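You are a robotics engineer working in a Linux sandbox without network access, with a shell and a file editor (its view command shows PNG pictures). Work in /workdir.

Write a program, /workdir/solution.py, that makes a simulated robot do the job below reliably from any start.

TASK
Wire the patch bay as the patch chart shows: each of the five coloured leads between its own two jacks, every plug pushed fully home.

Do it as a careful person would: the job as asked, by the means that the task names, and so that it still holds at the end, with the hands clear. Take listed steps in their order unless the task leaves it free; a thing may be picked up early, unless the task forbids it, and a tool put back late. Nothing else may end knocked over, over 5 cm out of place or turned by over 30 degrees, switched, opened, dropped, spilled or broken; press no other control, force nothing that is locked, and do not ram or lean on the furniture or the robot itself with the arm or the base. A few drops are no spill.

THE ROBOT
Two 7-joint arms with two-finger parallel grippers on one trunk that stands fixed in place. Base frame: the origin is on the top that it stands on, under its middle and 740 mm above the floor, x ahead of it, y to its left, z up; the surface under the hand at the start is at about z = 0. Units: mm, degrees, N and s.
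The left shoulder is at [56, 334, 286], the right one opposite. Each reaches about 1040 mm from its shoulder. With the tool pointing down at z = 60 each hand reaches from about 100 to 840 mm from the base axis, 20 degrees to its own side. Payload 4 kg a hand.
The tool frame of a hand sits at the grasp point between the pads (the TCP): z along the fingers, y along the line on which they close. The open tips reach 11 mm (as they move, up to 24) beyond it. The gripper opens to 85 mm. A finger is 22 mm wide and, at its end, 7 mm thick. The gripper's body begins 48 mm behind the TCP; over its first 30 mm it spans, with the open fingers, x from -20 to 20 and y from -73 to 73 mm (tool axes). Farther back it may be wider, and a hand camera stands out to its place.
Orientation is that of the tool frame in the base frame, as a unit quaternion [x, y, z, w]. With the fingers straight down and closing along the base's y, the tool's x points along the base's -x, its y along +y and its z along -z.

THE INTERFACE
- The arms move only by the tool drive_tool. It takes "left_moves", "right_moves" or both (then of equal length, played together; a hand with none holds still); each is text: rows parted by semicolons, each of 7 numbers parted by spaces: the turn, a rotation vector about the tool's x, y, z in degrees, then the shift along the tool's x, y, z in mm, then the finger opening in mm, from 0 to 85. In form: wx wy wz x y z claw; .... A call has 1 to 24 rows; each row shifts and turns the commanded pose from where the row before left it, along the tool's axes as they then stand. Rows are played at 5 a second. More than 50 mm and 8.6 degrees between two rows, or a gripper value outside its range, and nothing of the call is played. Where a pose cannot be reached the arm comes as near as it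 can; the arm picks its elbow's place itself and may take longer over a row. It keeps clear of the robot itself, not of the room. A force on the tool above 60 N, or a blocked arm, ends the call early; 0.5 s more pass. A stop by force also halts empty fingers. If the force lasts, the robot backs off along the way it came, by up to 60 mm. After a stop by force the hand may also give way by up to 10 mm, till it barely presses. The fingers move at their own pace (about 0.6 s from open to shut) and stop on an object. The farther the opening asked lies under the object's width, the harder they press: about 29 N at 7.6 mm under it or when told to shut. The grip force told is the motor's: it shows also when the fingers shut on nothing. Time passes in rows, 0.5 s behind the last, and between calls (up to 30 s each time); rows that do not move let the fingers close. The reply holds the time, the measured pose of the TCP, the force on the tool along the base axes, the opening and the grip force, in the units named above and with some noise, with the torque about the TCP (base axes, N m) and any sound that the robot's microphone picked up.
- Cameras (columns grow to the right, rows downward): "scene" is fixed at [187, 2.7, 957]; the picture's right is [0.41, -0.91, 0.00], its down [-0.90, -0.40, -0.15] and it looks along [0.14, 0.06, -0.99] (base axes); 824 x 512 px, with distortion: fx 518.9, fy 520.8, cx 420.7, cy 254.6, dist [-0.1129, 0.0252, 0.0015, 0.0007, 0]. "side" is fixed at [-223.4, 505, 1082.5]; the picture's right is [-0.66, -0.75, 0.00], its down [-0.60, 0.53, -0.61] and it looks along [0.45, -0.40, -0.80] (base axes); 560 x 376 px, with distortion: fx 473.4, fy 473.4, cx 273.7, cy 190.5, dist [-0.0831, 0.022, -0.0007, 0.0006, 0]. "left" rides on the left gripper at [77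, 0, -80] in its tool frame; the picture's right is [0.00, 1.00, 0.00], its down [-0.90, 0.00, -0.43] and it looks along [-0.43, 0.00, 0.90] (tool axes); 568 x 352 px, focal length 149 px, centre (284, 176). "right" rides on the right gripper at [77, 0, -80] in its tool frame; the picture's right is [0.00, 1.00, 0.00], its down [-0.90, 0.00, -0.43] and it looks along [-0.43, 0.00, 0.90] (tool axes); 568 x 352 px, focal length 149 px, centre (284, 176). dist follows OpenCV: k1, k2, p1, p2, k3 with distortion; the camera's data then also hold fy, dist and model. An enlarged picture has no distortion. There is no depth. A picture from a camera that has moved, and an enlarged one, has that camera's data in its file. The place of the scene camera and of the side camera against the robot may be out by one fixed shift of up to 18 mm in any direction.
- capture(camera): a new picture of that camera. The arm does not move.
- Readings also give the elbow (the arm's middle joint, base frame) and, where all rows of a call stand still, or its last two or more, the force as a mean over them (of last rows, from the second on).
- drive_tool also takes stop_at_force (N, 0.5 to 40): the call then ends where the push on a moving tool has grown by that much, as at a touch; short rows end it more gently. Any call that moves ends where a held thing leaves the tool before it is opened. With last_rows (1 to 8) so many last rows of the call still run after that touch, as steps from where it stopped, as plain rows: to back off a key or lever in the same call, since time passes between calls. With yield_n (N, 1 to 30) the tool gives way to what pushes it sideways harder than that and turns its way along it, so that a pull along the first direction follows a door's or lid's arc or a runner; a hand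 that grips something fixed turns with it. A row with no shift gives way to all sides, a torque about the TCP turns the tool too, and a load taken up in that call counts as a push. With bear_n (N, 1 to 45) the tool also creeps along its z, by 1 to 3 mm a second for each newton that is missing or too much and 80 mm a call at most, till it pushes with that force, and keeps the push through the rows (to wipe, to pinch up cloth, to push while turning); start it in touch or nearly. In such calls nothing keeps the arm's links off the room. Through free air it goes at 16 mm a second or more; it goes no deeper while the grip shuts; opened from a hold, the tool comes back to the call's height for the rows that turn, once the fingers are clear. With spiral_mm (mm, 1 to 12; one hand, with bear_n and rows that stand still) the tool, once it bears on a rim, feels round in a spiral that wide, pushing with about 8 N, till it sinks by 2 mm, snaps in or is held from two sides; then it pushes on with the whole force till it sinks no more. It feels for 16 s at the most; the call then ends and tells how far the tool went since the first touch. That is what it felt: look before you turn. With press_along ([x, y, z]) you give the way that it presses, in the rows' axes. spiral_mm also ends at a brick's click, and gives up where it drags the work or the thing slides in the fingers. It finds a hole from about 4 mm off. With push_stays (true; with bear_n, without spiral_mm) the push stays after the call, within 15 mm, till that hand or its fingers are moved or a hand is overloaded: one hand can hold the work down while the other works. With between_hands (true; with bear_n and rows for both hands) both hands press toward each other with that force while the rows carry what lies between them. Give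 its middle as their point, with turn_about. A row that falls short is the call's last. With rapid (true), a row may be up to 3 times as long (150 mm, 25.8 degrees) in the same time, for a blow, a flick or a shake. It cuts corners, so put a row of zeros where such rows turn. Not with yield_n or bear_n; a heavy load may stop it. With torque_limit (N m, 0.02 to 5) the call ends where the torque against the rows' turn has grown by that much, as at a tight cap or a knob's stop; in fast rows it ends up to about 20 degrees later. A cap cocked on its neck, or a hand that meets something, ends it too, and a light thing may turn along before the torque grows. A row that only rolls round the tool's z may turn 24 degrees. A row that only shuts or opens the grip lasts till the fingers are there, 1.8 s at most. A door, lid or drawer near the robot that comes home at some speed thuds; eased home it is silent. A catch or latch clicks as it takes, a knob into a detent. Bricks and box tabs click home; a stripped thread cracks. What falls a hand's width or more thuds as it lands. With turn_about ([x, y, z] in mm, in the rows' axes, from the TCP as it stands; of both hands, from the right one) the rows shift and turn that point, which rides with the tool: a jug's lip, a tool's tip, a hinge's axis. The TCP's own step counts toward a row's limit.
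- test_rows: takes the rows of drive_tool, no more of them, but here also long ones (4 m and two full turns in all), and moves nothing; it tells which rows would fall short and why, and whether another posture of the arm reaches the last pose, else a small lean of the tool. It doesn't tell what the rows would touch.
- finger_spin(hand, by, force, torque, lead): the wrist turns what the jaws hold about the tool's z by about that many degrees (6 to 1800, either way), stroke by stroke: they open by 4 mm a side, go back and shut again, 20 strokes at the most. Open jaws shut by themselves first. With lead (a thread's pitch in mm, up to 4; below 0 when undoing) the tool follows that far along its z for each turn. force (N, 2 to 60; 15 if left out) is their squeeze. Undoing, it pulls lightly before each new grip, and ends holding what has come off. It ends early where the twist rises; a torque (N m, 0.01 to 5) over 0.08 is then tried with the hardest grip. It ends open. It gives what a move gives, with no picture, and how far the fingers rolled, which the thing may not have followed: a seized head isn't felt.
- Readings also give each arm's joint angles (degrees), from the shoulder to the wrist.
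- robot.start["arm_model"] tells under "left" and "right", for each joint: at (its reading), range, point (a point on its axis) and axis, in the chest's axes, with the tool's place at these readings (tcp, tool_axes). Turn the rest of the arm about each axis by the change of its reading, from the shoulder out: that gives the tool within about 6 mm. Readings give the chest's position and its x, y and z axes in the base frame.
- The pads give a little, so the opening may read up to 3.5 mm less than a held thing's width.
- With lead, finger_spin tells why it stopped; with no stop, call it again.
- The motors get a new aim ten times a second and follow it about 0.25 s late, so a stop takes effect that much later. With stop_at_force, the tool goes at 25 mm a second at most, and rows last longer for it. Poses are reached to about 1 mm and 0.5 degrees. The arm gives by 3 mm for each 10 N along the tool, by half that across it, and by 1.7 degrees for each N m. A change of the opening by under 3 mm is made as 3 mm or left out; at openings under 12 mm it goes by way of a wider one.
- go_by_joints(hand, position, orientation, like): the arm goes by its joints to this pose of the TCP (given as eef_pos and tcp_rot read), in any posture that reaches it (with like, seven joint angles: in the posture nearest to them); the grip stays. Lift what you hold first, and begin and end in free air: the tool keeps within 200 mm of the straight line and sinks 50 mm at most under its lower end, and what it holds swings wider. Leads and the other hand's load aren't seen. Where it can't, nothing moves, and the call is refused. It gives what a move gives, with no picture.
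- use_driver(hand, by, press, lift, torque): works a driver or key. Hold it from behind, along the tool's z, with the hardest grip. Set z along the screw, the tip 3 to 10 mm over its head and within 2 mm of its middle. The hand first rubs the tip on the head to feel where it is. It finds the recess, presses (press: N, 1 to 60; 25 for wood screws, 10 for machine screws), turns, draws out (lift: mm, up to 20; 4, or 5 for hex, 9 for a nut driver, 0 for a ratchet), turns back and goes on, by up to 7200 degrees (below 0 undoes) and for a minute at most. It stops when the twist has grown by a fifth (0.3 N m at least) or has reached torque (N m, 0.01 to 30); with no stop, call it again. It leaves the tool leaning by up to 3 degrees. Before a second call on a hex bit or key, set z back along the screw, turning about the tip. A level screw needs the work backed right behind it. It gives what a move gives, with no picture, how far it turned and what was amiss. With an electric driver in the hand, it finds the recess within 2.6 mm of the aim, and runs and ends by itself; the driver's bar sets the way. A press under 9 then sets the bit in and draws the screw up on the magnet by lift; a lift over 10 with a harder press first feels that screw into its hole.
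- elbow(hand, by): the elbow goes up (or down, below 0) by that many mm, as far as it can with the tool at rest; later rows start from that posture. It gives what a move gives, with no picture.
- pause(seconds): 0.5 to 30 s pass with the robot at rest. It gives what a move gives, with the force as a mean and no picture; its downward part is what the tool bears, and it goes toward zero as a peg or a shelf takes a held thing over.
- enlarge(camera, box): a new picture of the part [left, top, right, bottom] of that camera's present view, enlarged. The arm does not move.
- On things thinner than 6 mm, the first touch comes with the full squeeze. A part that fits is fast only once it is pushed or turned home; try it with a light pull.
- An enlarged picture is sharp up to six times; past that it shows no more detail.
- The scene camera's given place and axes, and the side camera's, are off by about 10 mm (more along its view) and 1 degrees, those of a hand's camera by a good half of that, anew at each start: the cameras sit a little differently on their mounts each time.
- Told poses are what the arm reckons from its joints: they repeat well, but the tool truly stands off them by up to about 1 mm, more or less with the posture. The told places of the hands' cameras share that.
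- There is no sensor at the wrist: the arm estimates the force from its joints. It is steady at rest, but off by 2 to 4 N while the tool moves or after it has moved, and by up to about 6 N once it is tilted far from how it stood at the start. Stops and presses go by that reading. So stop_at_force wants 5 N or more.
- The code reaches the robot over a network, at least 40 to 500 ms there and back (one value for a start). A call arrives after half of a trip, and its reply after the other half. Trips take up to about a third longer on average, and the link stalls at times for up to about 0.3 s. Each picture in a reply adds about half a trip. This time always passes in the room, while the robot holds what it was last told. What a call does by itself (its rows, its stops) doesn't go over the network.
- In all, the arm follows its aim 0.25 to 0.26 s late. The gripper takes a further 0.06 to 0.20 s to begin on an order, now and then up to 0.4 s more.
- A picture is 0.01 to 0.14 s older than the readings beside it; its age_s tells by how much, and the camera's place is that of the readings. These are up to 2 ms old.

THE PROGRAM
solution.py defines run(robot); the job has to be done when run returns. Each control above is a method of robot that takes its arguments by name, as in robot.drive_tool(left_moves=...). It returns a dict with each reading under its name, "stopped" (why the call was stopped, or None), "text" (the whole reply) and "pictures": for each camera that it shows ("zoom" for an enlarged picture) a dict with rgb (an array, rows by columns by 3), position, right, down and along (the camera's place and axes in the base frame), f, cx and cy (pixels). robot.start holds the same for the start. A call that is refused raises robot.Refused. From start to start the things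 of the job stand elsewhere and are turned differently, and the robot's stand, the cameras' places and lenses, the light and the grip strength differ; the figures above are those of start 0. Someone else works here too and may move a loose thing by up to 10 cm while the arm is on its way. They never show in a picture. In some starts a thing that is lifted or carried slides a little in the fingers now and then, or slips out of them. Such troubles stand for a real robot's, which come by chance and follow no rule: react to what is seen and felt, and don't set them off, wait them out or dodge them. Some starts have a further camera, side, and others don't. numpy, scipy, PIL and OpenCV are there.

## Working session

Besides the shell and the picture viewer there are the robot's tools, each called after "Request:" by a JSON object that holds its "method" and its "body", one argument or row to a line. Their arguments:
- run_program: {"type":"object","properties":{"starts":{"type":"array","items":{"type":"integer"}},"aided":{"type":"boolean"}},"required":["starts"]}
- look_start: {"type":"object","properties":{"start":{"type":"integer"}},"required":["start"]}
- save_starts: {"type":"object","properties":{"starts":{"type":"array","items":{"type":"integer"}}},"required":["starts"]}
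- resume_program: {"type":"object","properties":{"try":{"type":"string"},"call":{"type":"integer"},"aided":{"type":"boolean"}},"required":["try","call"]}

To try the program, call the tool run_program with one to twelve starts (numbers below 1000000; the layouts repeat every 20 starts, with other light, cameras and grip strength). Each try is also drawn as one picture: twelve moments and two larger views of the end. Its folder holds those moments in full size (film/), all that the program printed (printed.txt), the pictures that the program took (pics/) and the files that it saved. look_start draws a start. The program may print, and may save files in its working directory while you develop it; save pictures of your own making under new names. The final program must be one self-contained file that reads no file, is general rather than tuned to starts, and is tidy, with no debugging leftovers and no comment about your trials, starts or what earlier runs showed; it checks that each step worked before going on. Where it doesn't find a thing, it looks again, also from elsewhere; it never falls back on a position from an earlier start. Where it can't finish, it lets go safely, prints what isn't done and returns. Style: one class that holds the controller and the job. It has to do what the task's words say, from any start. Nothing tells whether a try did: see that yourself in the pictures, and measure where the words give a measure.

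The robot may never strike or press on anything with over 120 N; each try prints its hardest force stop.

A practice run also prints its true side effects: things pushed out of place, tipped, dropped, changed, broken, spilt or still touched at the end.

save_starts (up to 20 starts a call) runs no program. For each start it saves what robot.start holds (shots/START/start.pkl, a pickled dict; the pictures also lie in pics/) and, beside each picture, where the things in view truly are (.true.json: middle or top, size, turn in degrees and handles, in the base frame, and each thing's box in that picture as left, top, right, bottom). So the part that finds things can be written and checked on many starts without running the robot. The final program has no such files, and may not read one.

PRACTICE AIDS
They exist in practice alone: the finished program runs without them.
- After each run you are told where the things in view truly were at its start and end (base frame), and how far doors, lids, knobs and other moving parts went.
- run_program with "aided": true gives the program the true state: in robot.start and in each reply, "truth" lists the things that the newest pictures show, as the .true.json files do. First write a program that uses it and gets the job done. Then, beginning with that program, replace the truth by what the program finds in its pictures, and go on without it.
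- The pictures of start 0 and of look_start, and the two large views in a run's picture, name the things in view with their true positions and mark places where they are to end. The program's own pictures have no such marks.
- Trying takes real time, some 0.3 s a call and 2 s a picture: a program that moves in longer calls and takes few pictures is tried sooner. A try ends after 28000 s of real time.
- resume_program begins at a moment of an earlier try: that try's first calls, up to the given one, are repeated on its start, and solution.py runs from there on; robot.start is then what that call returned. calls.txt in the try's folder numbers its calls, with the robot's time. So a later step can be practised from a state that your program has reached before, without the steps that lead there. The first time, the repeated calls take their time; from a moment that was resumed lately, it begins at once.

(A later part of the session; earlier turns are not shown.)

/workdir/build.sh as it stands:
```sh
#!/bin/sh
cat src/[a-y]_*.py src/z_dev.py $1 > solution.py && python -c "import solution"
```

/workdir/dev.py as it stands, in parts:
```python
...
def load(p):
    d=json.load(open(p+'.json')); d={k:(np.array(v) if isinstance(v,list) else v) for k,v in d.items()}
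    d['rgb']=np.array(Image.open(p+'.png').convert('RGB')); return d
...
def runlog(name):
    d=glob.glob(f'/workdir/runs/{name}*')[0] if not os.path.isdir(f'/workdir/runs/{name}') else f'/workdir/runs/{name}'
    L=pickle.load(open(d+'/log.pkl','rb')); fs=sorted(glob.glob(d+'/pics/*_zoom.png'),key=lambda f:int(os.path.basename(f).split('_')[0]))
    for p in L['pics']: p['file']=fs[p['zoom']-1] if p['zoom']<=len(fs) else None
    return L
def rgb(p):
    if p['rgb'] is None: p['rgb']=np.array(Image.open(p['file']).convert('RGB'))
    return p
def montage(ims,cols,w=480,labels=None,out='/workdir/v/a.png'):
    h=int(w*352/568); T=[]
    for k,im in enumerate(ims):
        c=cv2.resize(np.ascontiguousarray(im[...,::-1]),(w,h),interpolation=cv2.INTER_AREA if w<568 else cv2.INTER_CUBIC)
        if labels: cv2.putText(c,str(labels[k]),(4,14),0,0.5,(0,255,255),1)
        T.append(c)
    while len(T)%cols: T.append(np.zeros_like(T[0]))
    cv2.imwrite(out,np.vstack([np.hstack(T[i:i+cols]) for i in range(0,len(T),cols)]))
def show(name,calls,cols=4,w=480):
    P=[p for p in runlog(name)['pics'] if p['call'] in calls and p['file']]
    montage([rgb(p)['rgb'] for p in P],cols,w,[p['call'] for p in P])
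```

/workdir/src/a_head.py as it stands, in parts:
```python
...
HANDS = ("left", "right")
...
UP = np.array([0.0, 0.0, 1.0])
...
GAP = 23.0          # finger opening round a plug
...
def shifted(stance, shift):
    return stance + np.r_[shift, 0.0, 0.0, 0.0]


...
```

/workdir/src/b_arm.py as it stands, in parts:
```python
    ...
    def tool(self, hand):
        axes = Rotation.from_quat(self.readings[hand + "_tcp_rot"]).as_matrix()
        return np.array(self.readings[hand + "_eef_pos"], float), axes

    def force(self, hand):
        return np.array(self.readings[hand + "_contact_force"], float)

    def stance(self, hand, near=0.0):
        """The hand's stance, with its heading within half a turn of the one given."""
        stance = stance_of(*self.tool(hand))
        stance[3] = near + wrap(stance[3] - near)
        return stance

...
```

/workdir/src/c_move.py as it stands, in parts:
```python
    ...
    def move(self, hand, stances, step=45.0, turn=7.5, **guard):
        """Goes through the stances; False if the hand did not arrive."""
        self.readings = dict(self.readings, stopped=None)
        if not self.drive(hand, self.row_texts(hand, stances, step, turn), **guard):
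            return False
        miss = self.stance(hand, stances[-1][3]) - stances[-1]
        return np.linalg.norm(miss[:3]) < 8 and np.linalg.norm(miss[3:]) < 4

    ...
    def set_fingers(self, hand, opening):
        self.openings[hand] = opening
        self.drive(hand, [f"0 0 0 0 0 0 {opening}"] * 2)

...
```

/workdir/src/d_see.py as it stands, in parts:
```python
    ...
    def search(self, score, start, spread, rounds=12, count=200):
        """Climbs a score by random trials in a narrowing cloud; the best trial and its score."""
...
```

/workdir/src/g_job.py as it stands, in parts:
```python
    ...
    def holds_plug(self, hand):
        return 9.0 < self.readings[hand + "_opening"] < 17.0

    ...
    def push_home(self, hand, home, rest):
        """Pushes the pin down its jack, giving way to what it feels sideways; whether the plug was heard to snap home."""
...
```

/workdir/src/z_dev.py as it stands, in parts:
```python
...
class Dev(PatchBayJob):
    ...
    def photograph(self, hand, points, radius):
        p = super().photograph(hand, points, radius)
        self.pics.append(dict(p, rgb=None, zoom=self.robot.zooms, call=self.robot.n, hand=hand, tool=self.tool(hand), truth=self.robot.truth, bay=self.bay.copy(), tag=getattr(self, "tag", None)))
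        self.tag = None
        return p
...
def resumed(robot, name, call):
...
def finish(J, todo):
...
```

View /workdir/v/a.png

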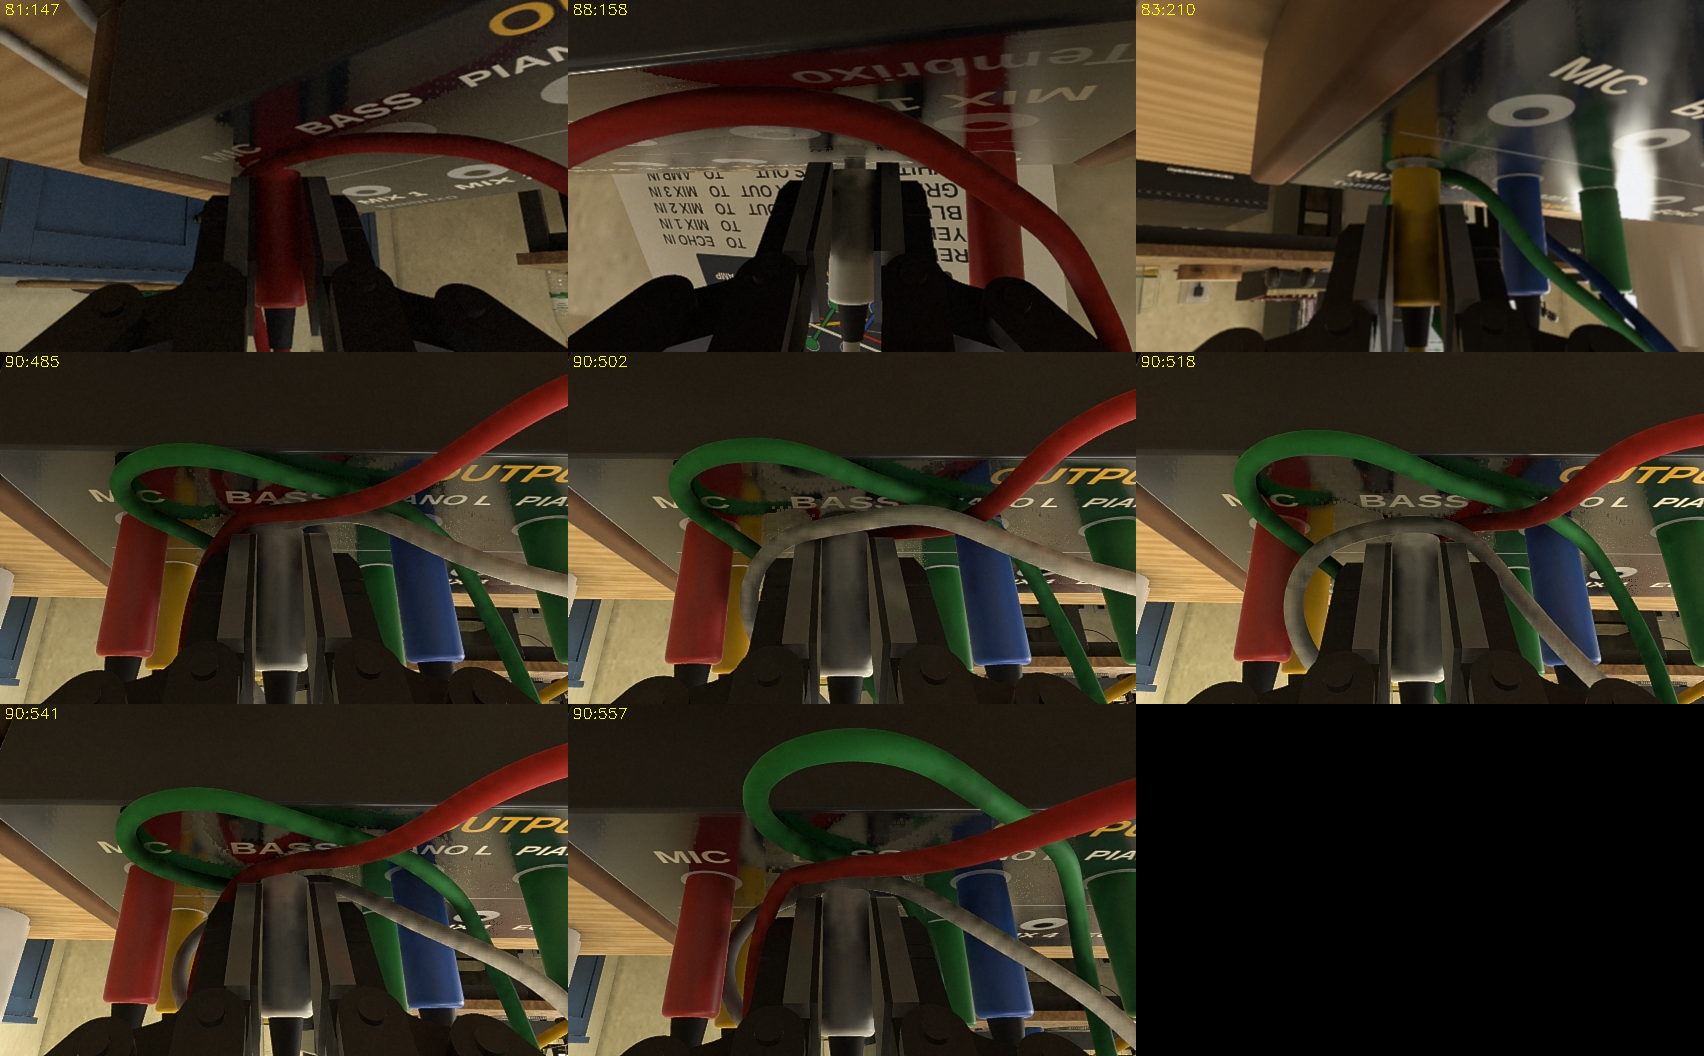

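```bash
cd /workdir && grep -c refused runs/044_start*/printed.txt; grep refused runs/044_start{81,83,88,90,86}/printed.txt | cut -c1-150; cat x9.py; sed -n '140,150p' runs/044_start81/calls.txt | cut -c1-170; ls runs/044_start81 runs/044_start81/film | head -30
```

```text
runs/044_start79/printed.txt:1
runs/044_start80/printed.txt:0
runs/044_start81/printed.txt:0
runs/044_start83/printed.txt:3
runs/044_start86/printed.txt:0
runs/044_start88/printed.txt:1
runs/044_start90/printed.txt:0
runs/044_start93/printed.txt:0
runs/044_start96/printed.txt:2
runs/044_start97/printed.txt:2
runs/044_start83/printed.txt:    !! refused after call 57 go_by_joints it found no way there; nothing moved {'position': [305.02, -36.23, 490.57], 'li
runs/044_start83/printed.txt:    !! refused after call 238 go_by_joints it found no way there; nothing moved {'position': [189.77, 208.87, 498.26], 'l
runs/044_start83/printed.txt:    !! refused after call 306 go_by_joints it found no way there; nothing moved {'position': [319.73, 91.5, 467.95], 'lik
runs/044_start88/printed.txt:    !! refused after call 224 go_by_joints it found no way there; nothing moved {'position': [370.78, 174.0, 498.51], 'li


def run(robot):
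    J = resumed(robot, "041_start77", 98)
    J.openings = {"left": GAP, "right": GAP}; J.parked = {"right"}; J.active = "left"; J.colour = "green"; J.seated = {3: "green", 8: "green"}
    old = J.drive
    def drive(hand, rows, **g):
        r = old(hand, rows, **g)
        print(J.robot.n, J.stance(hand), J.force(hand), bool(J.readings["stopped"])); return r
    J.drive = drive
    def todo():
        J.let_go("left")
    finish(J, todo)
140 411.6 s drive_tool
141 412.6 s drive_tool
142 413.6 s drive_tool
143 414.6 s drive_tool
144 415.6 s drive_tool
145 416.6 s drive_tool
146 417.4 s drive_tool
147 417.5 s enlarge
148 419.8 s drive_tool
149 420.7 s drive_tool
150 420.8 s enlarge
runs/044_start81:
calls.txt
film
film.png
log.pkl
pics
printed.txt
solution.py

runs/044_start81/film:
00_0s.png
01_48s.png
02_99s.png
03_195s.png
04_322s.png
05_463s.png
06_718s.png
07_987s.png
08_1230s.png
09_1442s.png
10_1784s.png
11_2072s.png
```

```bash
cd /workdir && export OMP_NUM_THREADS=1 && python -c "
from dev import *
show('044_start81',[154,155,156,181,183,196,198,223,225,239,241,265,267,279,281,291],4,420)"
```

```text
(no output)
```

View /workdir/v/a.png

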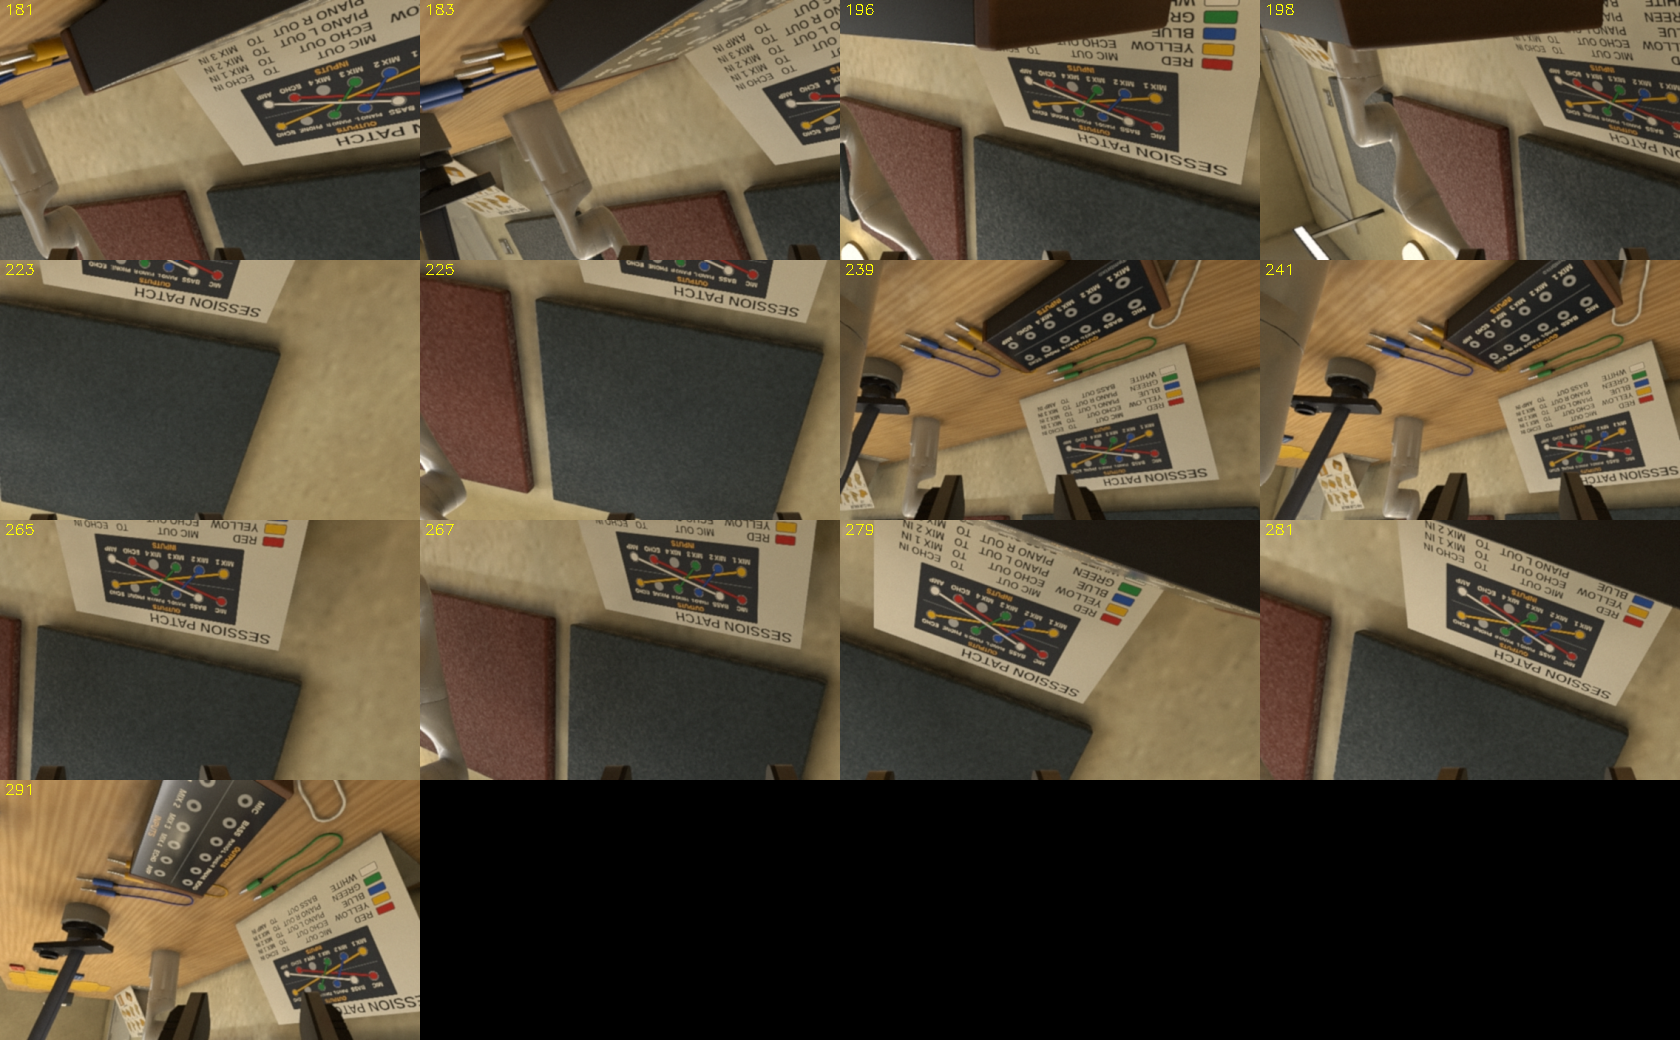

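View /workdir/runs/044_start81/film/06_718s.png

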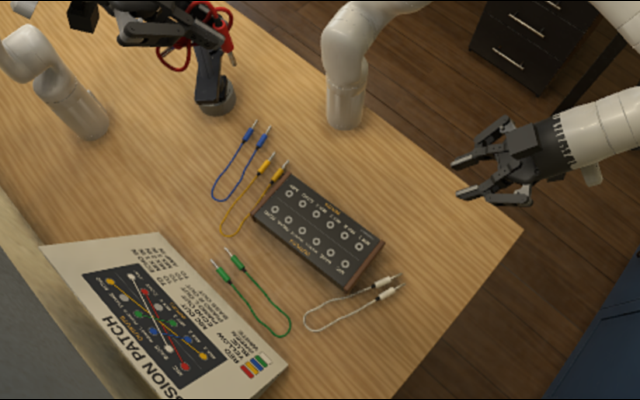

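```bash
cd /workdir && grep -n "" runs/044_start81/printed.txt | sed -n '22,42p' | cut -c1-220
```

```text
22:[147 t417 r1050]   PUSH FAILED [[9.6, 20.9, 6.0], [3.4, 16.0, 2.0], [3.2, 19.2, 3.9], [2.4, 21.2, 3.5], [2.4, 25.0, 5.7], [2.2, 28.0, 4.6], [1.6, 30.2, 4.1], [0.7, 31.2, 2.8], [-3.1, 29.0, 0.6], [1.3, 4.6, 19.9, 1.6, 
23:[150 t421 r1060]   HOLD  [-2.1 -0.2 -4.6 -1.1 -0.7] 0.96 tilt 1.3 true 1 dcentre [1.7 0.5 0.7]
24:[150 t421 r1060]   LINE UP FAILED 0 [ 375.4  251.1 -130.2] [42.0, -2.55, 0.15] [-2.1 -0.2 -4.6 -1.1 -0.7] 0.96 tilt 1.3 true 1 dcentre [1.7 0.5 0.7] 13.9
25:[153 t434 r1084] WIRE red
26:[153 t434 r1084]   PULL 10
27:[153 t434 r1085]  pick right cost -0.0 angle 45.0 roll 52.0 head 78 
28:    !! call 158 heard: pop
29:[160 t463 r1160]  show right first right {'r': (10, 60, 45, ''), 'l': (0, -135, 45, '')} cost 0.1 heads 60/-132 z 165 slant -45  
30:[167 t476 r1197]   hang  off [-21.6 -97.6 -65.3] tilt 18 fit 0.12 edges 1.33 [1.24, 1.24, 1.25, 1.27, 1.29, 1.3, 1.3, 1.33]
31:[173 t493 r1235]   hang  off [-22.4  -6.2 -35.6] tilt 42 fit 0.05 edges 1.31 [1.24, 1.24, 1.28, 1.29, 1.3, 1.3, 1.31, 1.31]
32:[179 t510 r1275]   hang  off [-65.6  14.7 -56. ] tilt 42 fit 0.17 edges 1.31 [1.19, 1.23, 1.24, 1.26, 1.26, 1.26, 1.27, 1.31]
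33:[183 t519 r1302]   hang NONE off [35.3 17.9 29.9] tilt 45 fit 0.14 edges 0.77 [0.63, 0.67, 0.71, 0.74, 0.75, 0.75, 0.76, 0.77]
34:[183 t519 r1302]   CATCH FAILED [(174, 14, 559, ''), (176, 41, 284, ''), (178, 41, 285, ''), (180, 40, 117, ''), (182, 41, 143, '')]
35:[187 t533 r1333]  show right first right {'r': (10, 60, 45, ''), 'l': (0, -165, 45, '')} cost 0.9 heads 60/-160 z 165 slant -45  
36:[194 t546 r1368]   hang  off [ 15.  -72.7 -50.1] tilt 46 fit 0.13 edges 1.41 [1.21, 1.21, 1.21, 1.24, 1.26, 1.29, 1.3, 1.41]
37:[198 t553 r1386]   hang NONE off [ -9.3 -18.9 -17. ] tilt 20 fit 0.24 edges 0.92 [0.76, 0.79, 0.8, 0.8, 0.8, 0.82, 0.83, 0.92]
38:[199 t558 r1396]   CATCH FAILED [(191, 41, 285, ''), (193, 41, 284, ''), (195, 41, 112, ''), (197, 41, 113, ''), (199, 40, 285, '')]
39:[201 t565 r1415]  show right first right {'r': (10, 60, 45, ''), 'l': (0, -120, 45, '')} cost 0.8 heads 60/-105 z 245 slant -45  
40:[209 t578 r1449]   hang  off [ 25.9 -25.  -27.1] tilt 50 fit 0.12 edges 1.34 [1.22, 1.24, 1.29, 1.31, 1.31, 1.31, 1.32, 1.34]
41:[215 t593 r1487]   hang  off [ 16.6 -49.9 -40.1] tilt 54 fit 0.07 edges 1.37 [1.23, 1.25, 1.25, 1.26, 1.35, 1.35, 1.36, 1.37]
42:[221 t610 r1528]   hang  off [ 23.  -48.7 -34.1] tilt 53 fit 0.09 edges 1.39 [1.27, 1.27, 1.29, 1.29, 1.29, 1.29, 1.39, 1.39]
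```

```bash
cd /workdir && cp -r src src_bak_0250 && grep -B12 -m1 "PUSH FAILED" runs/044_start90/printed.txt | cut -c1-200 | tail -8; grep -B8 -m1 "PUSH FAILED" runs/044_start88/printed.txt | cut -c1-200 | grep -E "show|push"; grep -B12 -m1 "PUSH FAILED" runs/044_start81/printed.txt | cut -c1-200 | grep -E "show|push"
cat > x10.py <<'E'


def run(robot):
    t = robot.start["t"]
    name, call, hand, colour, dz = min([("044_start81", 147, None, "red", 417), ("044_start88", 158, None, "white", 427), ("044_start90", 485, None, "white", 1340)], key=lambda e: abs(e[4] - t))
    J = resumed(robot, name, call)
    L = pickle.load(open(f"/workdir/runs/{name}/log.pkl", "rb"))
    J.readings = robot.pause(seconds=0.5)
    hand = [p for p in L["pics"] if p["call"] == call][0]["hand"]
    J.openings = {h: 0.0 if J.holds_plug(h) else GAP for h in HANDS}; J.active = hand; J.colour = colour
    def tr():
        r = robot.capture(camera="scene"); print([(t["centre"], t.get("tilt")) for t in r.get("truth", []) if t["name"] == colour + " plug"])
    def todo():
        print(J.stance(hand), J.force(hand)); tr()
        J.set_fingers(hand, GAP); tr()
        rest = J.force(hand)
        print(J.stance(hand), J.force(hand))
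        J.tag = "stuck"; J.photograph(hand, J.tool(hand)[0] - 25 * UP, 45.0)
        J.move(hand, [shifted(J.stance(hand), {"044_start81": 7, "044_start88": 13, "044_start90": 6}[name] * UP)])
        J.tag = "stuck"; J.photograph(hand, J.tool(hand)[0] - 25 * UP, 45.0)
        rest = J.force(hand)
        J.set_fingers(hand, 0.0); tr()
        print(J.stance(hand), J.force(hand), J.readings[hand + "_opening"])
        J.push_home(hand, shifted(J.stance(hand), -4 * UP), rest); tr()
        J.tag = "stuck"; J.photograph(hand, J.tool(hand)[0] - 25 * UP, 45.0)
    finish(J, todo)
E
./build.sh x10.py
```

```text
[423 t1178 r2535] WIRE white
[425 t1187 r2543]  pick left cost 2.3 angle 66.0 roll 0.0 head -97 swing
[440 t1243 r2626]  show left first left {'l': (11, -90, 66, ''), 'r': (1, 90, 35, '')} cost 9.1 heads -130/17 z 245 slant -45 swing 
[447 t1255 r2649]   hang  off [ 6.1 35.1 -4.4] tilt 5 fit 1.10 edges 2.83 [2.83, 2.83, 2.83, 2.83, 2.83, 2.83, 2.83, 2.83] true tilt 6 err [ 1.5 -0.6 -2.4]
[451 t1265 r2668]   hang  off [-2.6 -0.1 -0.7] tilt 4 fit 1.03 edges 2.61 [2.61, 2.61, 2.61, 2.61, 2.61, 2.61, 2.61, 2.61] true tilt 6 err [-0.1 -0.9 -3.1]
[453 t1275 r2678]   caught angle 35.0 head 17 [ -2.1 -39.7]
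[467 t1297 r2732]   push [[0.1, 9.1, 1.1], [-0.4, 11.6, 2.1], [-0.3, -0.4, 4.4, 2.4, 0.2, 3.3]] 11 head -75 [ 0.   0.2  3.4  1.2 -0.1] 1.46 tilt 0.7 true 1 dcentre [-0.4 -0.3  0.6]
[485 t1340 r2834]   PUSH FAILED [[3.5, 12.4, 3.6], [2.8, 17.0, 4.8], [2.6, 22.1, 4.1], [1.3, 27.1, 2.8], [1.3, 31.4, 2.4], [0.6, 37.1, 4.2], [0.2, 2.6, 15.7, 0.9, -1.4, 7.1]] 1 head 90 [-1.5  0.9 -0.8
[109 t310 r877]   push [[0.8, 9.6, 1.7], [0.8, 12.3, 2.9], [0.7, 1.1, 5.5, -0.5, -1.1, 5.4]] 0 head 45 [-0.3 -0.4 -1.2  0.1  0.2] 1.27 tilt 0.2 true 1 dcentre [ 0.7 -0.2  1.4]
[126 t372 r960]  show left first left {'l': (1, -105, 55, ''), 'r': (11, 75, 45, '')} cost 1.6 heads -105/42 z 245 slant -45 swing 
[99 t312 r869]  show left first left {'l': (10, -150, 45, ''), 'r': (0, 45, 45, '')} cost 0.2 heads -150/33 z 205 slant -45  
[128 t384 r995]   push [[0.3, 16.6, 1.6], [-0.2, -0.6, 3.4, 1.8, -0.1, 7.0]] 10 head -150 [-1.5 -0.3 -1.3  0.3  0.9] 1.25 tilt 0.8 true 1 dcentre [-0.2 -1.  -1.2]
```

Request:
{"method": "resume_program", "body": {
  "try": "044_start88",
  "call": 158,
  "aided": true
}}

```text
start 88: the program ran to its end; ended at 436 s after 14 calls; force stops 0; side effects: pb white lead a is still touched; pb white lead b is still touched; pb red lead is still touched; picture: runs/045_start88/film.png
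truly, at the start (base frame, mm): red patch lead middle [511.0, 418.0, 3.0]; red plug middle [462.0, 529.0, 7.0], turned -146.0 degrees; red plug middle [428.0, 507.0, 7.0], turned -146.0 degrees; yellow patch lead middle [268.0, 207.0, 3.0]; yellow plug middle [163.0, 269.0, 7.0], turned -111.0 degrees; yellow plug middle [148.0, 232.0, 7.0], turned -112.0 degrees; blue patch lead middle [191.0, 16.0, 3.0]; blue plug middle [138.0, 125.0, 7.0], turned -145.0 degrees; blue plug middle [106.0, 102.0, 7.0], turned -145.0 degrees; green patch lead middle [481.0, 166.0, 3.0]; green plug middle [382.0, 95.0, 7.0], turned -45.0 degrees; green plug middle [410.0, 67.0, 7.0], turned -45.0 degrees; white patch lead middle [418.0, 394.0, 4.0]; white plug middle [322.0, 430.0, 7.0], turned -126.0 degrees; white plug middle [299.0, 398.0, 7.0], turned -126.0 degrees; patch chart middle [527.0, -20.0, 133.0], turned -131.0 degrees
truly, at the end (base frame, mm): red patch lead middle [402.0, 294.0, 93.0]; red plug middle [321.0, 228.0, 61.0], turned -180.0 degrees; red plug middle [471.0, 292.0, 60.0], turned -12.0 degrees; yellow patch lead middle [268.0, 207.0, 3.0]; yellow plug middle [163.0, 269.0, 7.0], turned -111.0 degrees; yellow plug middle [148.0, 232.0, 7.0], turned -112.0 degrees; blue patch lead middle [191.0, 16.0, 3.0]; blue plug middle [138.0, 125.0, 7.0], turned -145.0 degrees; blue plug middle [106.0, 102.0, 7.0], turned -145.0 degrees; green patch lead middle [481.0, 166.0, 3.0]; green plug middle [382.0, 95.0, 7.0], turned -45.0 degrees; green plug middle [410.0, 67.0, 7.0], turned -45.0 degrees; white patch lead middle [465.0, 194.0, 217.0]; white plug middle [419.0, 115.0, 236.0], turned 146.0 degrees; white plug middle [441.0, 267.0, 60.0], turned -151.0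 degrees; patch bay middle [381.0, 247.0, 27.0], turned -140.0 degrees
[434.2 281.7  76.  115.5  -0.  -51.6] [-0.3  1.7 14.6]
[([419.0, 115.0, 236.0], 1), ([441.0, 267.0, 64.0], 1)]
[([419.0, 115.0, 236.0], 1), ([441.0, 267.0, 64.0], 1)]
[434.2 281.8  76.  115.5   0.1 -51.7] [-2.2  1.4  1.1]
[([419.0, 115.0, 236.0], 1), ([441.0, 267.0, 64.0], 0)]
[433.5 282.3  84.2 115.5  -0.1 -51. ] [-0.2  1.  -0.9] 14.0
[166 t435 r27]   push [[0.2, 10.2, 1.8], [0.1, 14.9, 2.9], [0.2, -0.1, 4.9, -0.7, -0.7, 4.1]] head -104
[([419.0, 115.0, 236.0], 1), ([441.0, 267.0, 60.0], 0)]
[167 t435 r30] END seated 2 places 0
```

Request:
{"method": "resume_program", "body": {
  "try": "044_start81",
  "call": 147,
  "aided": true
}}

```text
start 81: the program ran to its end; ended at 433 s after 15 calls; force stops 0; side effects: pb red lead b is still touched; pb red lead is still touched; picture: runs/046_start81/film.png
truly, at the start (base frame, mm): red patch lead middle [521.0, 441.0, 3.0]; red plug middle [476.0, 532.0, 7.0], turned -172.0 degrees; red plug middle [437.0, 526.0, 7.0], turned -172.0 degrees; yellow patch lead middle [305.0, 82.0, 3.0]; yellow plug middle [218.0, 167.0, 7.0], turned -125.0 degrees; yellow plug middle [195.0, 135.0, 7.0], turned -125.0 degrees; blue patch lead middle [218.0, 52.0, 3.0]; blue plug middle [122.0, 127.0, 7.0], turned -118.0 degrees; blue plug middle [103.0, 91.0, 7.0], turned -118.0 degrees; green patch lead middle [533.0, 132.0, 3.0]; green plug middle [428.0, 69.0, 7.0], turned -49.0 degrees; green plug middle [455.0, 39.0, 7.0], turned -49.0 degrees; white patch lead middle [545.0, 294.0, 3.0]; white plug middle [524.0, 414.0, 7.0], turned -161.0 degrees; white plug middle [486.0, 401.0, 7.0], turned -159.0 degrees; patch chart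 middle [574.0, -30.0, 133.0], turned -134.0 degrees
truly, at the end (base frame, mm): red patch lead middle [414.0, 277.0, 89.0]; red plug middle [319.0, 225.0, 60.0], turned 174.0 degrees; red plug middle [456.0, 313.0, 60.0], turned 84.0 degrees; yellow patch lead middle [305.0, 82.0, 3.0]; yellow plug middle [218.0, 167.0, 7.0], turned -125.0 degrees; yellow plug middle [195.0, 135.0, 7.0], turned -125.0 degrees; blue patch lead middle [218.0, 52.0, 3.0]; blue plug middle [122.0, 127.0, 7.0], turned -118.0 degrees; blue plug middle [103.0, 91.0, 7.0], turned -118.0 degrees; green patch lead middle [533.0, 132.0, 3.0]; green plug middle [428.0, 69.0, 7.0], turned -49.0 degrees; green plug middle [455.0, 39.0, 7.0], turned -49.0 degrees; white patch lead middle [543.0, 293.0, 3.0]; white plug middle [510.0, 408.0, 7.0], turned -154.0 degrees; white plug middle [486.0, 401.0, 7.0], turned -159.0 degrees; patch bay middle [375.0, 254.0, 27.0], turned -130.0 degrees
[456.6 298.7  79.3 -85.1   0.3 -44.7] [ 0.8 -2.3  7.8]
[([319.0, 225.0, 60.0], 0), ([456.0, 313.0, 63.0], 1)]
[([319.0, 225.0, 60.0], 0), ([456.0, 313.0, 63.0], 1)]
[456.5 298.6  78.8 -85.2   0.2 -44.9] [ 1.2 -1.1 -0.1]
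[([319.0, 225.0, 60.0], 0), ([456.0, 313.0, 63.0], 1)]
[457.7 296.2  80.7 -85.5   0.6 -44.2] [ 2.8 -2.6  3.8] 14.5
[156 t433 r36]   push [[2.8, 10.0, 3.7], [1.0, 12.3, 4.7], [0.9, 13.7, 4.2], [-0.2, 1.6, 7.9, 4.7, -0.7, 4.7]] head 45
[([319.0, 225.0, 60.0], 0), ([456.0, 313.0, 60.0], 1)]
[157 t433 r39] END seated 0 places 0
```

```bash
cd /workdir && cat > t2.py <<'E'
import re,glob,ast,numpy as np
F=[];H=[]
for f in sorted(glob.glob('runs/04[14]_start*/printed.txt')):
    col=None;L=open(f).read().split('\n')
    for k,l in enumerate(L):
        m=re.search(r'WIRE (\w+)',l)
        if m: col=m.group(1)
        m=re.search(r'  push (\[\[.*?\]\])',l)
        if m and '044' in f:
            a=ast.literal_eval(m.group(1))[:-1]; F.append((max(x[1] for x in a),len(a),max(x[2] for x in a)))
        m=re.search(r'hang (NONE)? off \[(.*?)\] tilt (\d+) fit (\S+) edges (\S+) \[.*?\]( true tilt (\S+) err \[(.*?)\])?',l)
        if m:
            err=np.linalg.norm(np.array(m.group(8).split(),float)) if m.group(8) else 99
            H.append((f[5:16],l.split()[0],col,float(m.group(4)),float(m.group(5)),int(m.group(3)),m.group(7),round(err,1),m.group(1)))
F=np.array(F);print(len(F),np.percentile(F[:,0],[10,50,75,90,95,100]),np.bincount(F[:,1].astype(int)),np.percentile(F[:,2],[50,90,100]))
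print(len(H))
for w in (0,1):
    G=[h for h in H if (h[2]=='white')==w]
    T=[h for h in G if h[7]<12];B=[h for h in G if h[7]>=12]
    print('white' if w else 'other',len(T),len(B))
    print(' true low', sorted((h[3],h[4],h[7]) for h in T)[:10])
    print(' true low edges', sorted((h[4],h[3],h[7]) for h in T)[:10])
    print(' false high', sorted(((h[4],h[3],h[7]) for h in B),reverse=True)[:14])
E
python t2.py; grep -B4 "CATCH FAILED" runs/044_start{90,88,93,96,80}/printed.txt | grep -E "show|hang|CATCH" | sed 's/runs.044_start//; s/.printed.txt//; s/ \[[0-9., ]*\] true/ true/; s/ t[0-9]* r[0-9]*//' | cut -c1-150
```

```text
100 [14.08  15.75  17.25  19.7   21.915 28.9  ] [ 0 43 52  5] [2.7  4.91 9.7 ]
402
other 266 41
 true low [(0.16, 1.5, np.float64(1.3)), (0.25, 1.75, np.float64(1.9)), (0.36, 1.87, np.float64(3.0)), (0.37, 1.8, np.float64(1.0)), (0.43, 2.04, np.float64(2.0)), (0.45, 1.73, np.float64(0.5)), (0.48, 1.99, np.float64(2.9)), (0.52, 1.97, np.float64(1.0)), (0.52, 2.41, np.float64(2.0)), (0.54, 2.12, np.float64(1.3))]
 true low edges [(1.08, 1.12, np.float64(3.8)), (1.27, 1.05, np.float64(3.9)), (1.3, 1.11, np.float64(2.7)), (1.43, 1.0, np.float64(3.3)), (1.5, 0.16, np.float64(1.3)), (1.52, 0.97, np.float64(3.3)), (1.53, 0.67, np.float64(11.6)), (1.55, 0.69, np.float64(9.3)), (1.72, 1.07, np.float64(1.7)), (1.72, 1.09, np.float64(2.6))]
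 false high [(2.36, 0.93, np.float64(18.0)), (1.74, 0.83, np.float64(16.9)), (1.63, 0.71, np.float64(26.1)), (1.59, 0.94, np.float64(13.1)), (1.58, 0.62, np.float64(17.6)), (1.53, 0.71, np.float64(35.2)), (1.53, 0.16, np.float64(98.0)), (1.52, 0.2, np.float64(76.2)), (1.46, 0.18, np.float64(70.5)), (1.46, 0.17, np.float64(104.2)), (1.41, 0.13, 99), (1.41, 0.11, 99), (1.39, 0.15, 99), (1.39, 0.14, 99)]
white 87 8
 true low [(-0.08, 1.53, np.float64(5.1)), (0.13, 1.86, np.float64(2.0)), (0.2, 1.88, np.float64(2.3)), (0.2, 2.26, np.float64(1.1)), (0.27, 1.79, np.float64(3.1)), (0.27, 2.13, np.float64(0.9)), (0.28, 2.03, np.float64(1.6)), (0.29, 2.03, np.float64(2.2)), (0.3, 1.57, np.float64(9.5)), (0.3, 2.16, np.float64(0.9))]
 true low edges [(1.53, -0.08, np.float64(5.1)), (1.57, 0.3, np.float64(9.5)), (1.7, 0.54, np.float64(11.0)), (1.74, 0.45, np.float64(3.5)), (1.76, 0.36, np.float64(1.6)), (1.79, 0.27, np.float64(3.1)), (1.84, 0.45, np.float64(1.6)), (1.86, 0.13, np.float64(2.0)), (1.88, 0.2, np.float64(2.3)), (1.94, 0.44, np.float64(1.6))]
 false high [(2.05, 0.84, np.float64(27.1)), (1.83, 0.68, np.float64(24.8)), (1.5, 0.24, np.float64(81.1)), (1.5, 0.01, np.float64(57.2)), (1.49, 0.13, np.float64(96.9)), (1.48, 0.43, np.float64(69.8)), (1.36, 0.02, np.float64(14.3)), (0.84, 0.26, np.float64(64.5))]
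90-[257]  show left first left {'l': (6, 150, 45, ''), 'r': (5, 15, 45, '')} cost 0.3 heads 150/17 z 245 slant -45  
90-[266]   hang  off [-33.7  11.9   0.3] tilt 43 fit 1.05 edges 2.41 true tilt 43 err [-1.9 -1.  -3. ]
90:[267]   CATCH FAILED [(258, 40, 400, ''), (261, 40, 365, ''), (263, 40, 365, ''), (265, 40, 364, ''), (267, 40, 365, '')]
90-[269]  show left first left {'l': (6, 150, 45, ''), 'r': (5, 45, 45, '')} cost 0.3 heads 150/44 z 245 slant -45  
90-[276]   hang  off [-36.    3.7  -0.7] tilt 42 fit 1.07 edges 2.43 true tilt 43 err [-1.6 -0.6 -3.1]
90:[277]   CATCH FAILED [(270, 40, 402, ''), (271, 40, 365, ''), (273, 40, 364, ''), (275, 40, 366, ''), (277, 40, 364, '')]
90-[279]  show left first left {'l': (6, 150, 45, ''), 'r': (5, 45, 45, '')} cost 0.5 heads 150/44 z 165 slant -45  
90-[286]   hang  off [-35.8   5.4   0.5] tilt 43 fit 1.03 edges 2.37 true tilt 43 err [-0.4 -0.2 -2.8]
90:[287]   CATCH FAILED [(280, 40, 402, ''), (281, 40, 284, ''), (283, 40, 285, ''), (285, 40, 284, ''), (287, 40, 285, '')]
90-[289]  show left first left {'l': (6, 150, 45, ''), 'r': (5, 15, 45, '')} cost 0.6 heads 150/17 z 165 slant -45  
90-[296]   hang  off [-34.4  13.2   0.2] tilt 43 fit 1.07 edges 2.53 true tilt 43 err [-0.9 -1.2 -3.1]
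90:[297]   CATCH FAILED [(290, 40, 402, ''), (291, 40, 283, ''), (293, 40, 285, ''), (295, 40, 284, ''), (297, 40, 285, '')]
90-[299]  show left first right {'r': (5, 15, 45, ''), 'l': (6, 150, 45, '')} cost 1.2 heads 157/15 z 183 slant -45  
90-[306]   hang  off [-36.9   7.2   0.4] tilt 43 fit 1.05 edges 2.47 true tilt 43 err [-1.3 -0.7 -2.9]
90:[307]   CATCH FAILED [(300, 40, 400, ''), (301, 40, 304, ''), (303, 40, 303, ''), (305, 40, 302, ''), (307, 40, 303, '')]
90-[309]  show left first right {'r': (5, 15, 45, ''), 'l': (6, 150, 45, '')} cost 1.2 heads 157/15 z 251 slant -45  
90-[316]   hang  off [-36.7   7.4   0. ] tilt 44 fit 1.05 edges 2.33 true tilt 43 err [-1.3 -1.5 -3.1]
90:[317]   CATCH FAILED [(310, 40, 398, ''), (311, 40, 370, ''), (313, 40, 371, ''), (315, 40, 371, ''), (317, 40, 370, '')]
90-[630]  show left first left {'l': (6, 165, 66, ''), 'r': (5, 60, 45, '')} cost 1.8 heads 165/52 z 165 slant -45  
90-[637]   hang  off [ -2.4 -14.4  14.9] tilt 50 fit 0.67 edges 1.53 true tilt 49 err [10.4 -4.5 -2.5]
90:[638]   CATCH FAILED [(631, 40, 400, ''), (632, 40, 285, ''), (634, 40, 285, ''), (636, 40, 285, ''), (638, 40, 285, '')]
88-[377]  show left first left {'l': (6, -135, 45, 'anew'), 'r': (5, 60, 45, '')} cost 6.5 heads -135/41 z 245 slant -45 swing 
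88-[386]   hang  off [42.6 17.4 18.6] tilt 28 fit 0.98 edges 2.16 true tilt 28 err [-0.1  0.4 -1.3]
88-[392]   hang  off [-3.8  0.2 -1.4] tilt 28 fit 0.95 edges 2.19 true tilt 28 err [-1.2  0.3 -1.2]
88:[393]   CATCH FAILED [(385, 40, 364, ''), (387, 14, 546, ''), (389, 40, 365, ''), (391, 40, 365, ''), (393, 40, 365, '')]
88-[395]  show left first left {'l': (6, -135, 45, 'anew'), 'r': (5, 60, 45, '')} cost 5.6 heads -135/41 z 165 slant -45  
88-[402]   hang  off [39.2 16.3 17. ] tilt 27 fit 1.01 edges 2.08 true tilt 28 err [ 0.  -0.7 -0.9]
88:[403]   CATCH FAILED [(396, 40, 400, ''), (397, 40, 285, ''), (399, 40, 285, ''), (401, 40, 286, ''), (403, 40, 284, '')]
93-[254]  show left first left {'l': (7, -120, 45, ''), 'r': (2, 90, 45, '')} cost 2.5 heads -120/-23 z 245 slant -45  
93-[262]   hang  off [  8.6 -37.3  27.6] tilt 31 fit 0.16 edges 1.50 true tilt 33 err [ 0.1 -0.8 -1. ]
93:[263]   CATCH FAILED [(255, 40, 400, ''), (257, 40, 364, ''), (259, 40, 365, ''), (261, 40, 364, ''), (263, 40, 365, '')]
93-[266]  show left first left {'l': (7, -135, 45, ''), 'r': (2, 90, 45, '')} cost 3.7 heads -135/5 z 165 slant -45  
93-[274]   hang  off [ -7.  -37.8  26.2] tilt 32 fit 0.36 edges 1.87 true tilt 32 err [-2.1 -1.7 -1.3]
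93:[275]   CATCH FAILED [(267, 40, 400, ''), (269, 40, 285, ''), (271, 40, 285, ''), (273, 40, 285, ''), (275, 40, 285, '')]
96-[186]   hang  off [-0.4 -0.4  0.1] tilt 24 fit 1.16 edges 2.64 true tilt 24 err [-0.9 -0.5 -0.7]
96-[195]   hang  off [-2.5  4.5 -2.9] tilt 24 fit 1.12 edges 2.63 true tilt 24 err [-0.4 -0.2 -0.7]
96-[204]   hang  off [ 0.7  1.3 -1.3] tilt 25 fit 1.16 edges 2.64 true tilt 24 err [-0.6  0.1 -1.9]
96-[213]   hang  off [-1.7 -0.4  0.6] tilt 26 fit 1.18 edges 2.64 true tilt 26 err [-1.1 -0.4 -1.3]
96:[219]   CATCH FAILED [(214, 40, 294, ''), (215, 0, 294, ''), (216, 40, 294, ''), (217, 40, 341, ''), (219, 40, 365, '')]
96-[232]   hang  off [0.2 0.3 0.6] tilt 27 fit 1.14 edges 2.79 true tilt 27 err [-0.8  0.2 -1.7]
96-[241]   hang  off [-2.8  0.2 -0.7] tilt 26 fit 1.18 edges 2.87 true tilt 26 err [-0.6 -0.7 -1.5]
96-[250]   hang  off [ 1.4  0.1 -0.6] tilt 27 fit 1.14 edges 2.80 true tilt 26 err [-1.2 -0.6 -1.1]
96-[259]   hang  off [-1.1  0.  -0.4] tilt 27 fit 1.12 edges 2.83 true tilt 26 err [-1.3 -0.6 -1.5]
96:[265]   CATCH FAILED [(260, 40, 211, ''), (261, 0, 211, ''), (262, 40, 211, ''), (263, 40, 260, ''), (265, 40, 285, '')]
96-[278]   hang  off [ 0.8 -0.1  0.7] tilt 26 fit 1.09 edges 2.69 true tilt 26 err [-1.3 -0.1 -1.2]
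96-[287]   hang  off [ 0.3  0.4 -0.3] tilt 26 fit 1.13 edges 2.70 true tilt 26 err [-1.   0.2 -1.5]
96-[296]   hang  off [ 0.6 -0.3 -0. ] tilt 26 fit 1.14 edges 2.67 true tilt 26 err [-0.4 -0.1 -1.5]
96-[305]   hang  off [-1.3  0.3 -0.6] tilt 26 fit 1.17 edges 2.74 true tilt 26 err [-0.6  0.  -1.1]
96:[311]   CATCH FAILED [(306, 40, 290, ''), (307, 0, 291, ''), (308, 40, 291, ''), (309, 40, 338, ''), (311, 40, 365, '')]
96-[380]  show right first right {'r': (5, 15, 45, 'anew'), 'l': (6, 135, 45, '')} cost 7.0 heads 15/150 z 245 slant -45 swing 
96-[387]   hang  off [26.  37.3 17.2] tilt 15 fit 0.92 edges 2.40 true tilt 15 err [ 0.8 -0.8  0.5]
96-[393]   hang  off [ 32.   86.5 -63.2] tilt 42 fit 0.18 edges 1.37 true tilt 16 err [ 40.6 103.3 -58.6]
96-[397]   hang NONE off [  5.6 -15.1  23.4] tilt 32 fit 0.14 edges 0.84 true tilt 15 err [ 36.   72.5 -37.2]
96:[398]   CATCH FAILED [(390, 40, 365, ''), (392, 40, 364, ''), (394, 40, 214, ''), (396, 40, 187, ''), (398, 40, 364, '')]
80-[165]  show left first left {'l': (0, 165, 55, ''), 'r': (10, 30, 45, '')} cost 1.7 heads 165/21 z 165 slant -45 swing 
80-[172]   hang  off [-74.6 -58.4  18.5] tilt 12 fit 0.98 edges 2.24 true tilt 12 err [-0.  -0.6 -1.3]
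80-[178]   hang NONE off [64.6 21.8 -6.4] tilt 13 fit 0.21 edges 1.28 true tilt 7 err [12.9  1.5  5.9]
80:[179]   CATCH FAILED [(171, 40, 286, ''), (173, 14, 445, ''), (175, 40, 284, ''), (177, 40, 285, ''), (179, 40, 286, '')]
80-[232]  show right first right {'r': (11, 30, 66, ''), 'l': (1, 90, 45, '')} cost 3.0 heads 30/134 z 165 slant -45 swing 
80-[239]   hang  off [-18.9  65.9 -30.2] tilt 40 fit 0.13 edges 1.49 true tilt 58 err [ 13.5 -72.4 -62.9]
80-[245]   hang  off [-31.1 -29.9  39.3] tilt 54 fit 0.58 edges 2.35 true tilt 54 err [-1.2  0.4  0.4]
80:[246]   CATCH FAILED [(238, 40, 285, ''), (240, 14, 500, ''), (242, 40, 285, ''), (244, 40, 284, ''), (246, 40, 285, '')]
80-[250]  show right first right {'r': (11, 30, 66, ''), 'l': (1, 90, 45, '')} cost 2.4 heads 30/134 z 245 slant -45 swing 
80-[257]   hang  off [-53.8  14.    3.9] tilt 45 fit 0.43 edges 2.33 true tilt 45 err [0.4 0.9 0.8]
80-[263]   hang  off [-1.3  0.3 -0. ] tilt 45 fit 0.59 edges 2.47 true tilt 45 err [0.7 0.3 0.9]
80:[264]   CATCH FAILED [(256, 40, 365, ''), (258, 14, 547, ''), (260, 40, 365, ''), (262, 40, 364, ''), (264, 40, 365, '')]
```

```bash
cd /workdir && export OMP_NUM_THREADS=1 && grep -A22 "WIRE white" runs/044_start96/printed.txt | sed 's/ \[[0-9., ]*\] true/ true/; s/ t[0-9]* r[0-9]*//' | cut -c1-150 | grep -v "hang"; grep -A6 "^\[311" runs/044_start96/printed.txt | sed 's/ \[[0-9., ]*\] true/ true/; s/ t[0-9]* r[0-9]*//' | cut -c1-150; cat > t1.py <<'E'
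from dev import *
ims=[];labs=[]
for name,calls in (("044_start96",[180,184,186,232,278]),("044_start90",[264,276,637]),("044_start88",[392]),("044_start93",[274]),("044_start80",[245,263])):
    L=runlog(name)
    for c in calls:
        P=[p for p in L['pics'] if abs(p['call']-c)<=0 and p['file']]
        if P: ims.append(rgb(P[0])['rgb']);labs.append(f"{name[-2:]}:{c}")
montage(ims,4,440,labs)
E
python t1.py
```

```text
[157] WIRE white
[157]  pick left cost 2.7 angle 66.0 roll 0.0 head -85 swing
    !! refused after call 170 go_by_joints it found no way there; nothing moved {'position': [364.25, 130.29, 510.49], 'like': [-23.62, 12.2, -48.49, 
[175]  show left first left {'l': (1, 150, 66, ''), 'r': (11, 30, 45, '')} cost 1.7 heads 150/18 z 245 slant -45 swing 
[219]   CATCH FAILED [(214, 40, 294, ''), (215, 0, 294, ''), (216, 40, 294, ''), (217, 40, 341, ''), (219, 40, 365, '')]
[221]  show left first left {'l': (1, 150, 66, ''), 'r': (11, 30, 45, '')} cost 0.4 heads 150/18 z 165 slant -45  
[265]   CATCH FAILED [(260, 40, 211, ''), (261, 0, 211, ''), (262, 40, 211, ''), (263, 40, 260, ''), (265, 40, 285, '')]
[267]  show left first left {'l': (1, 165, 66, ''), 'r': (11, 45, 45, '')} cost 0.6 heads 165/45 z 245 slant -45  
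[311]   CATCH FAILED [(306, 40, 290, ''), (307, 0, 291, ''), (308, 40, 291, ''), (309, 40, 338, ''), (311, 40, 365, '')]
[313]  show left first left {'l': (1, 150, 66, ''), 'r': (11, 45, 45, '')} cost 0.7 heads 150/45 z 165 slant -45  
[320]   hang  off [-12.  -34.2  26.7] tilt 28 fit 1.06 edges 2.61 true tilt 26 err [-1.1  0.2 -2.2]
[324]   hang  off [ 0.9 -0.4  0.6] tilt 26 fit 1.13 edges 2.83 true tilt 26 err [-0.5  0.  -1.7]
[326]   caught angle 55.0 head 25 [ -8.3 -30. ]
[336]   push [[1.6, 19.2, 3.2], [0.0, -0.0, 4.5, 1.1, 0.4, 7.8]] 1 head 150 [-0.4  0.8  1.   5.2  0. ] 1.28 tilt 5.2 true 6 dcentre [-0.1  0.9  0.8]
[346]   push [[0.0, 14.4, 5.9], [-0.0, -0.1, 3.2, 0.7, -4.6, 8.7]] 11 head 45 [-0.1  0.6  1.1  0.5  0.4] 1.41 tilt 1.0 true 1 dcentre [1.1 0.4 1.4]
```

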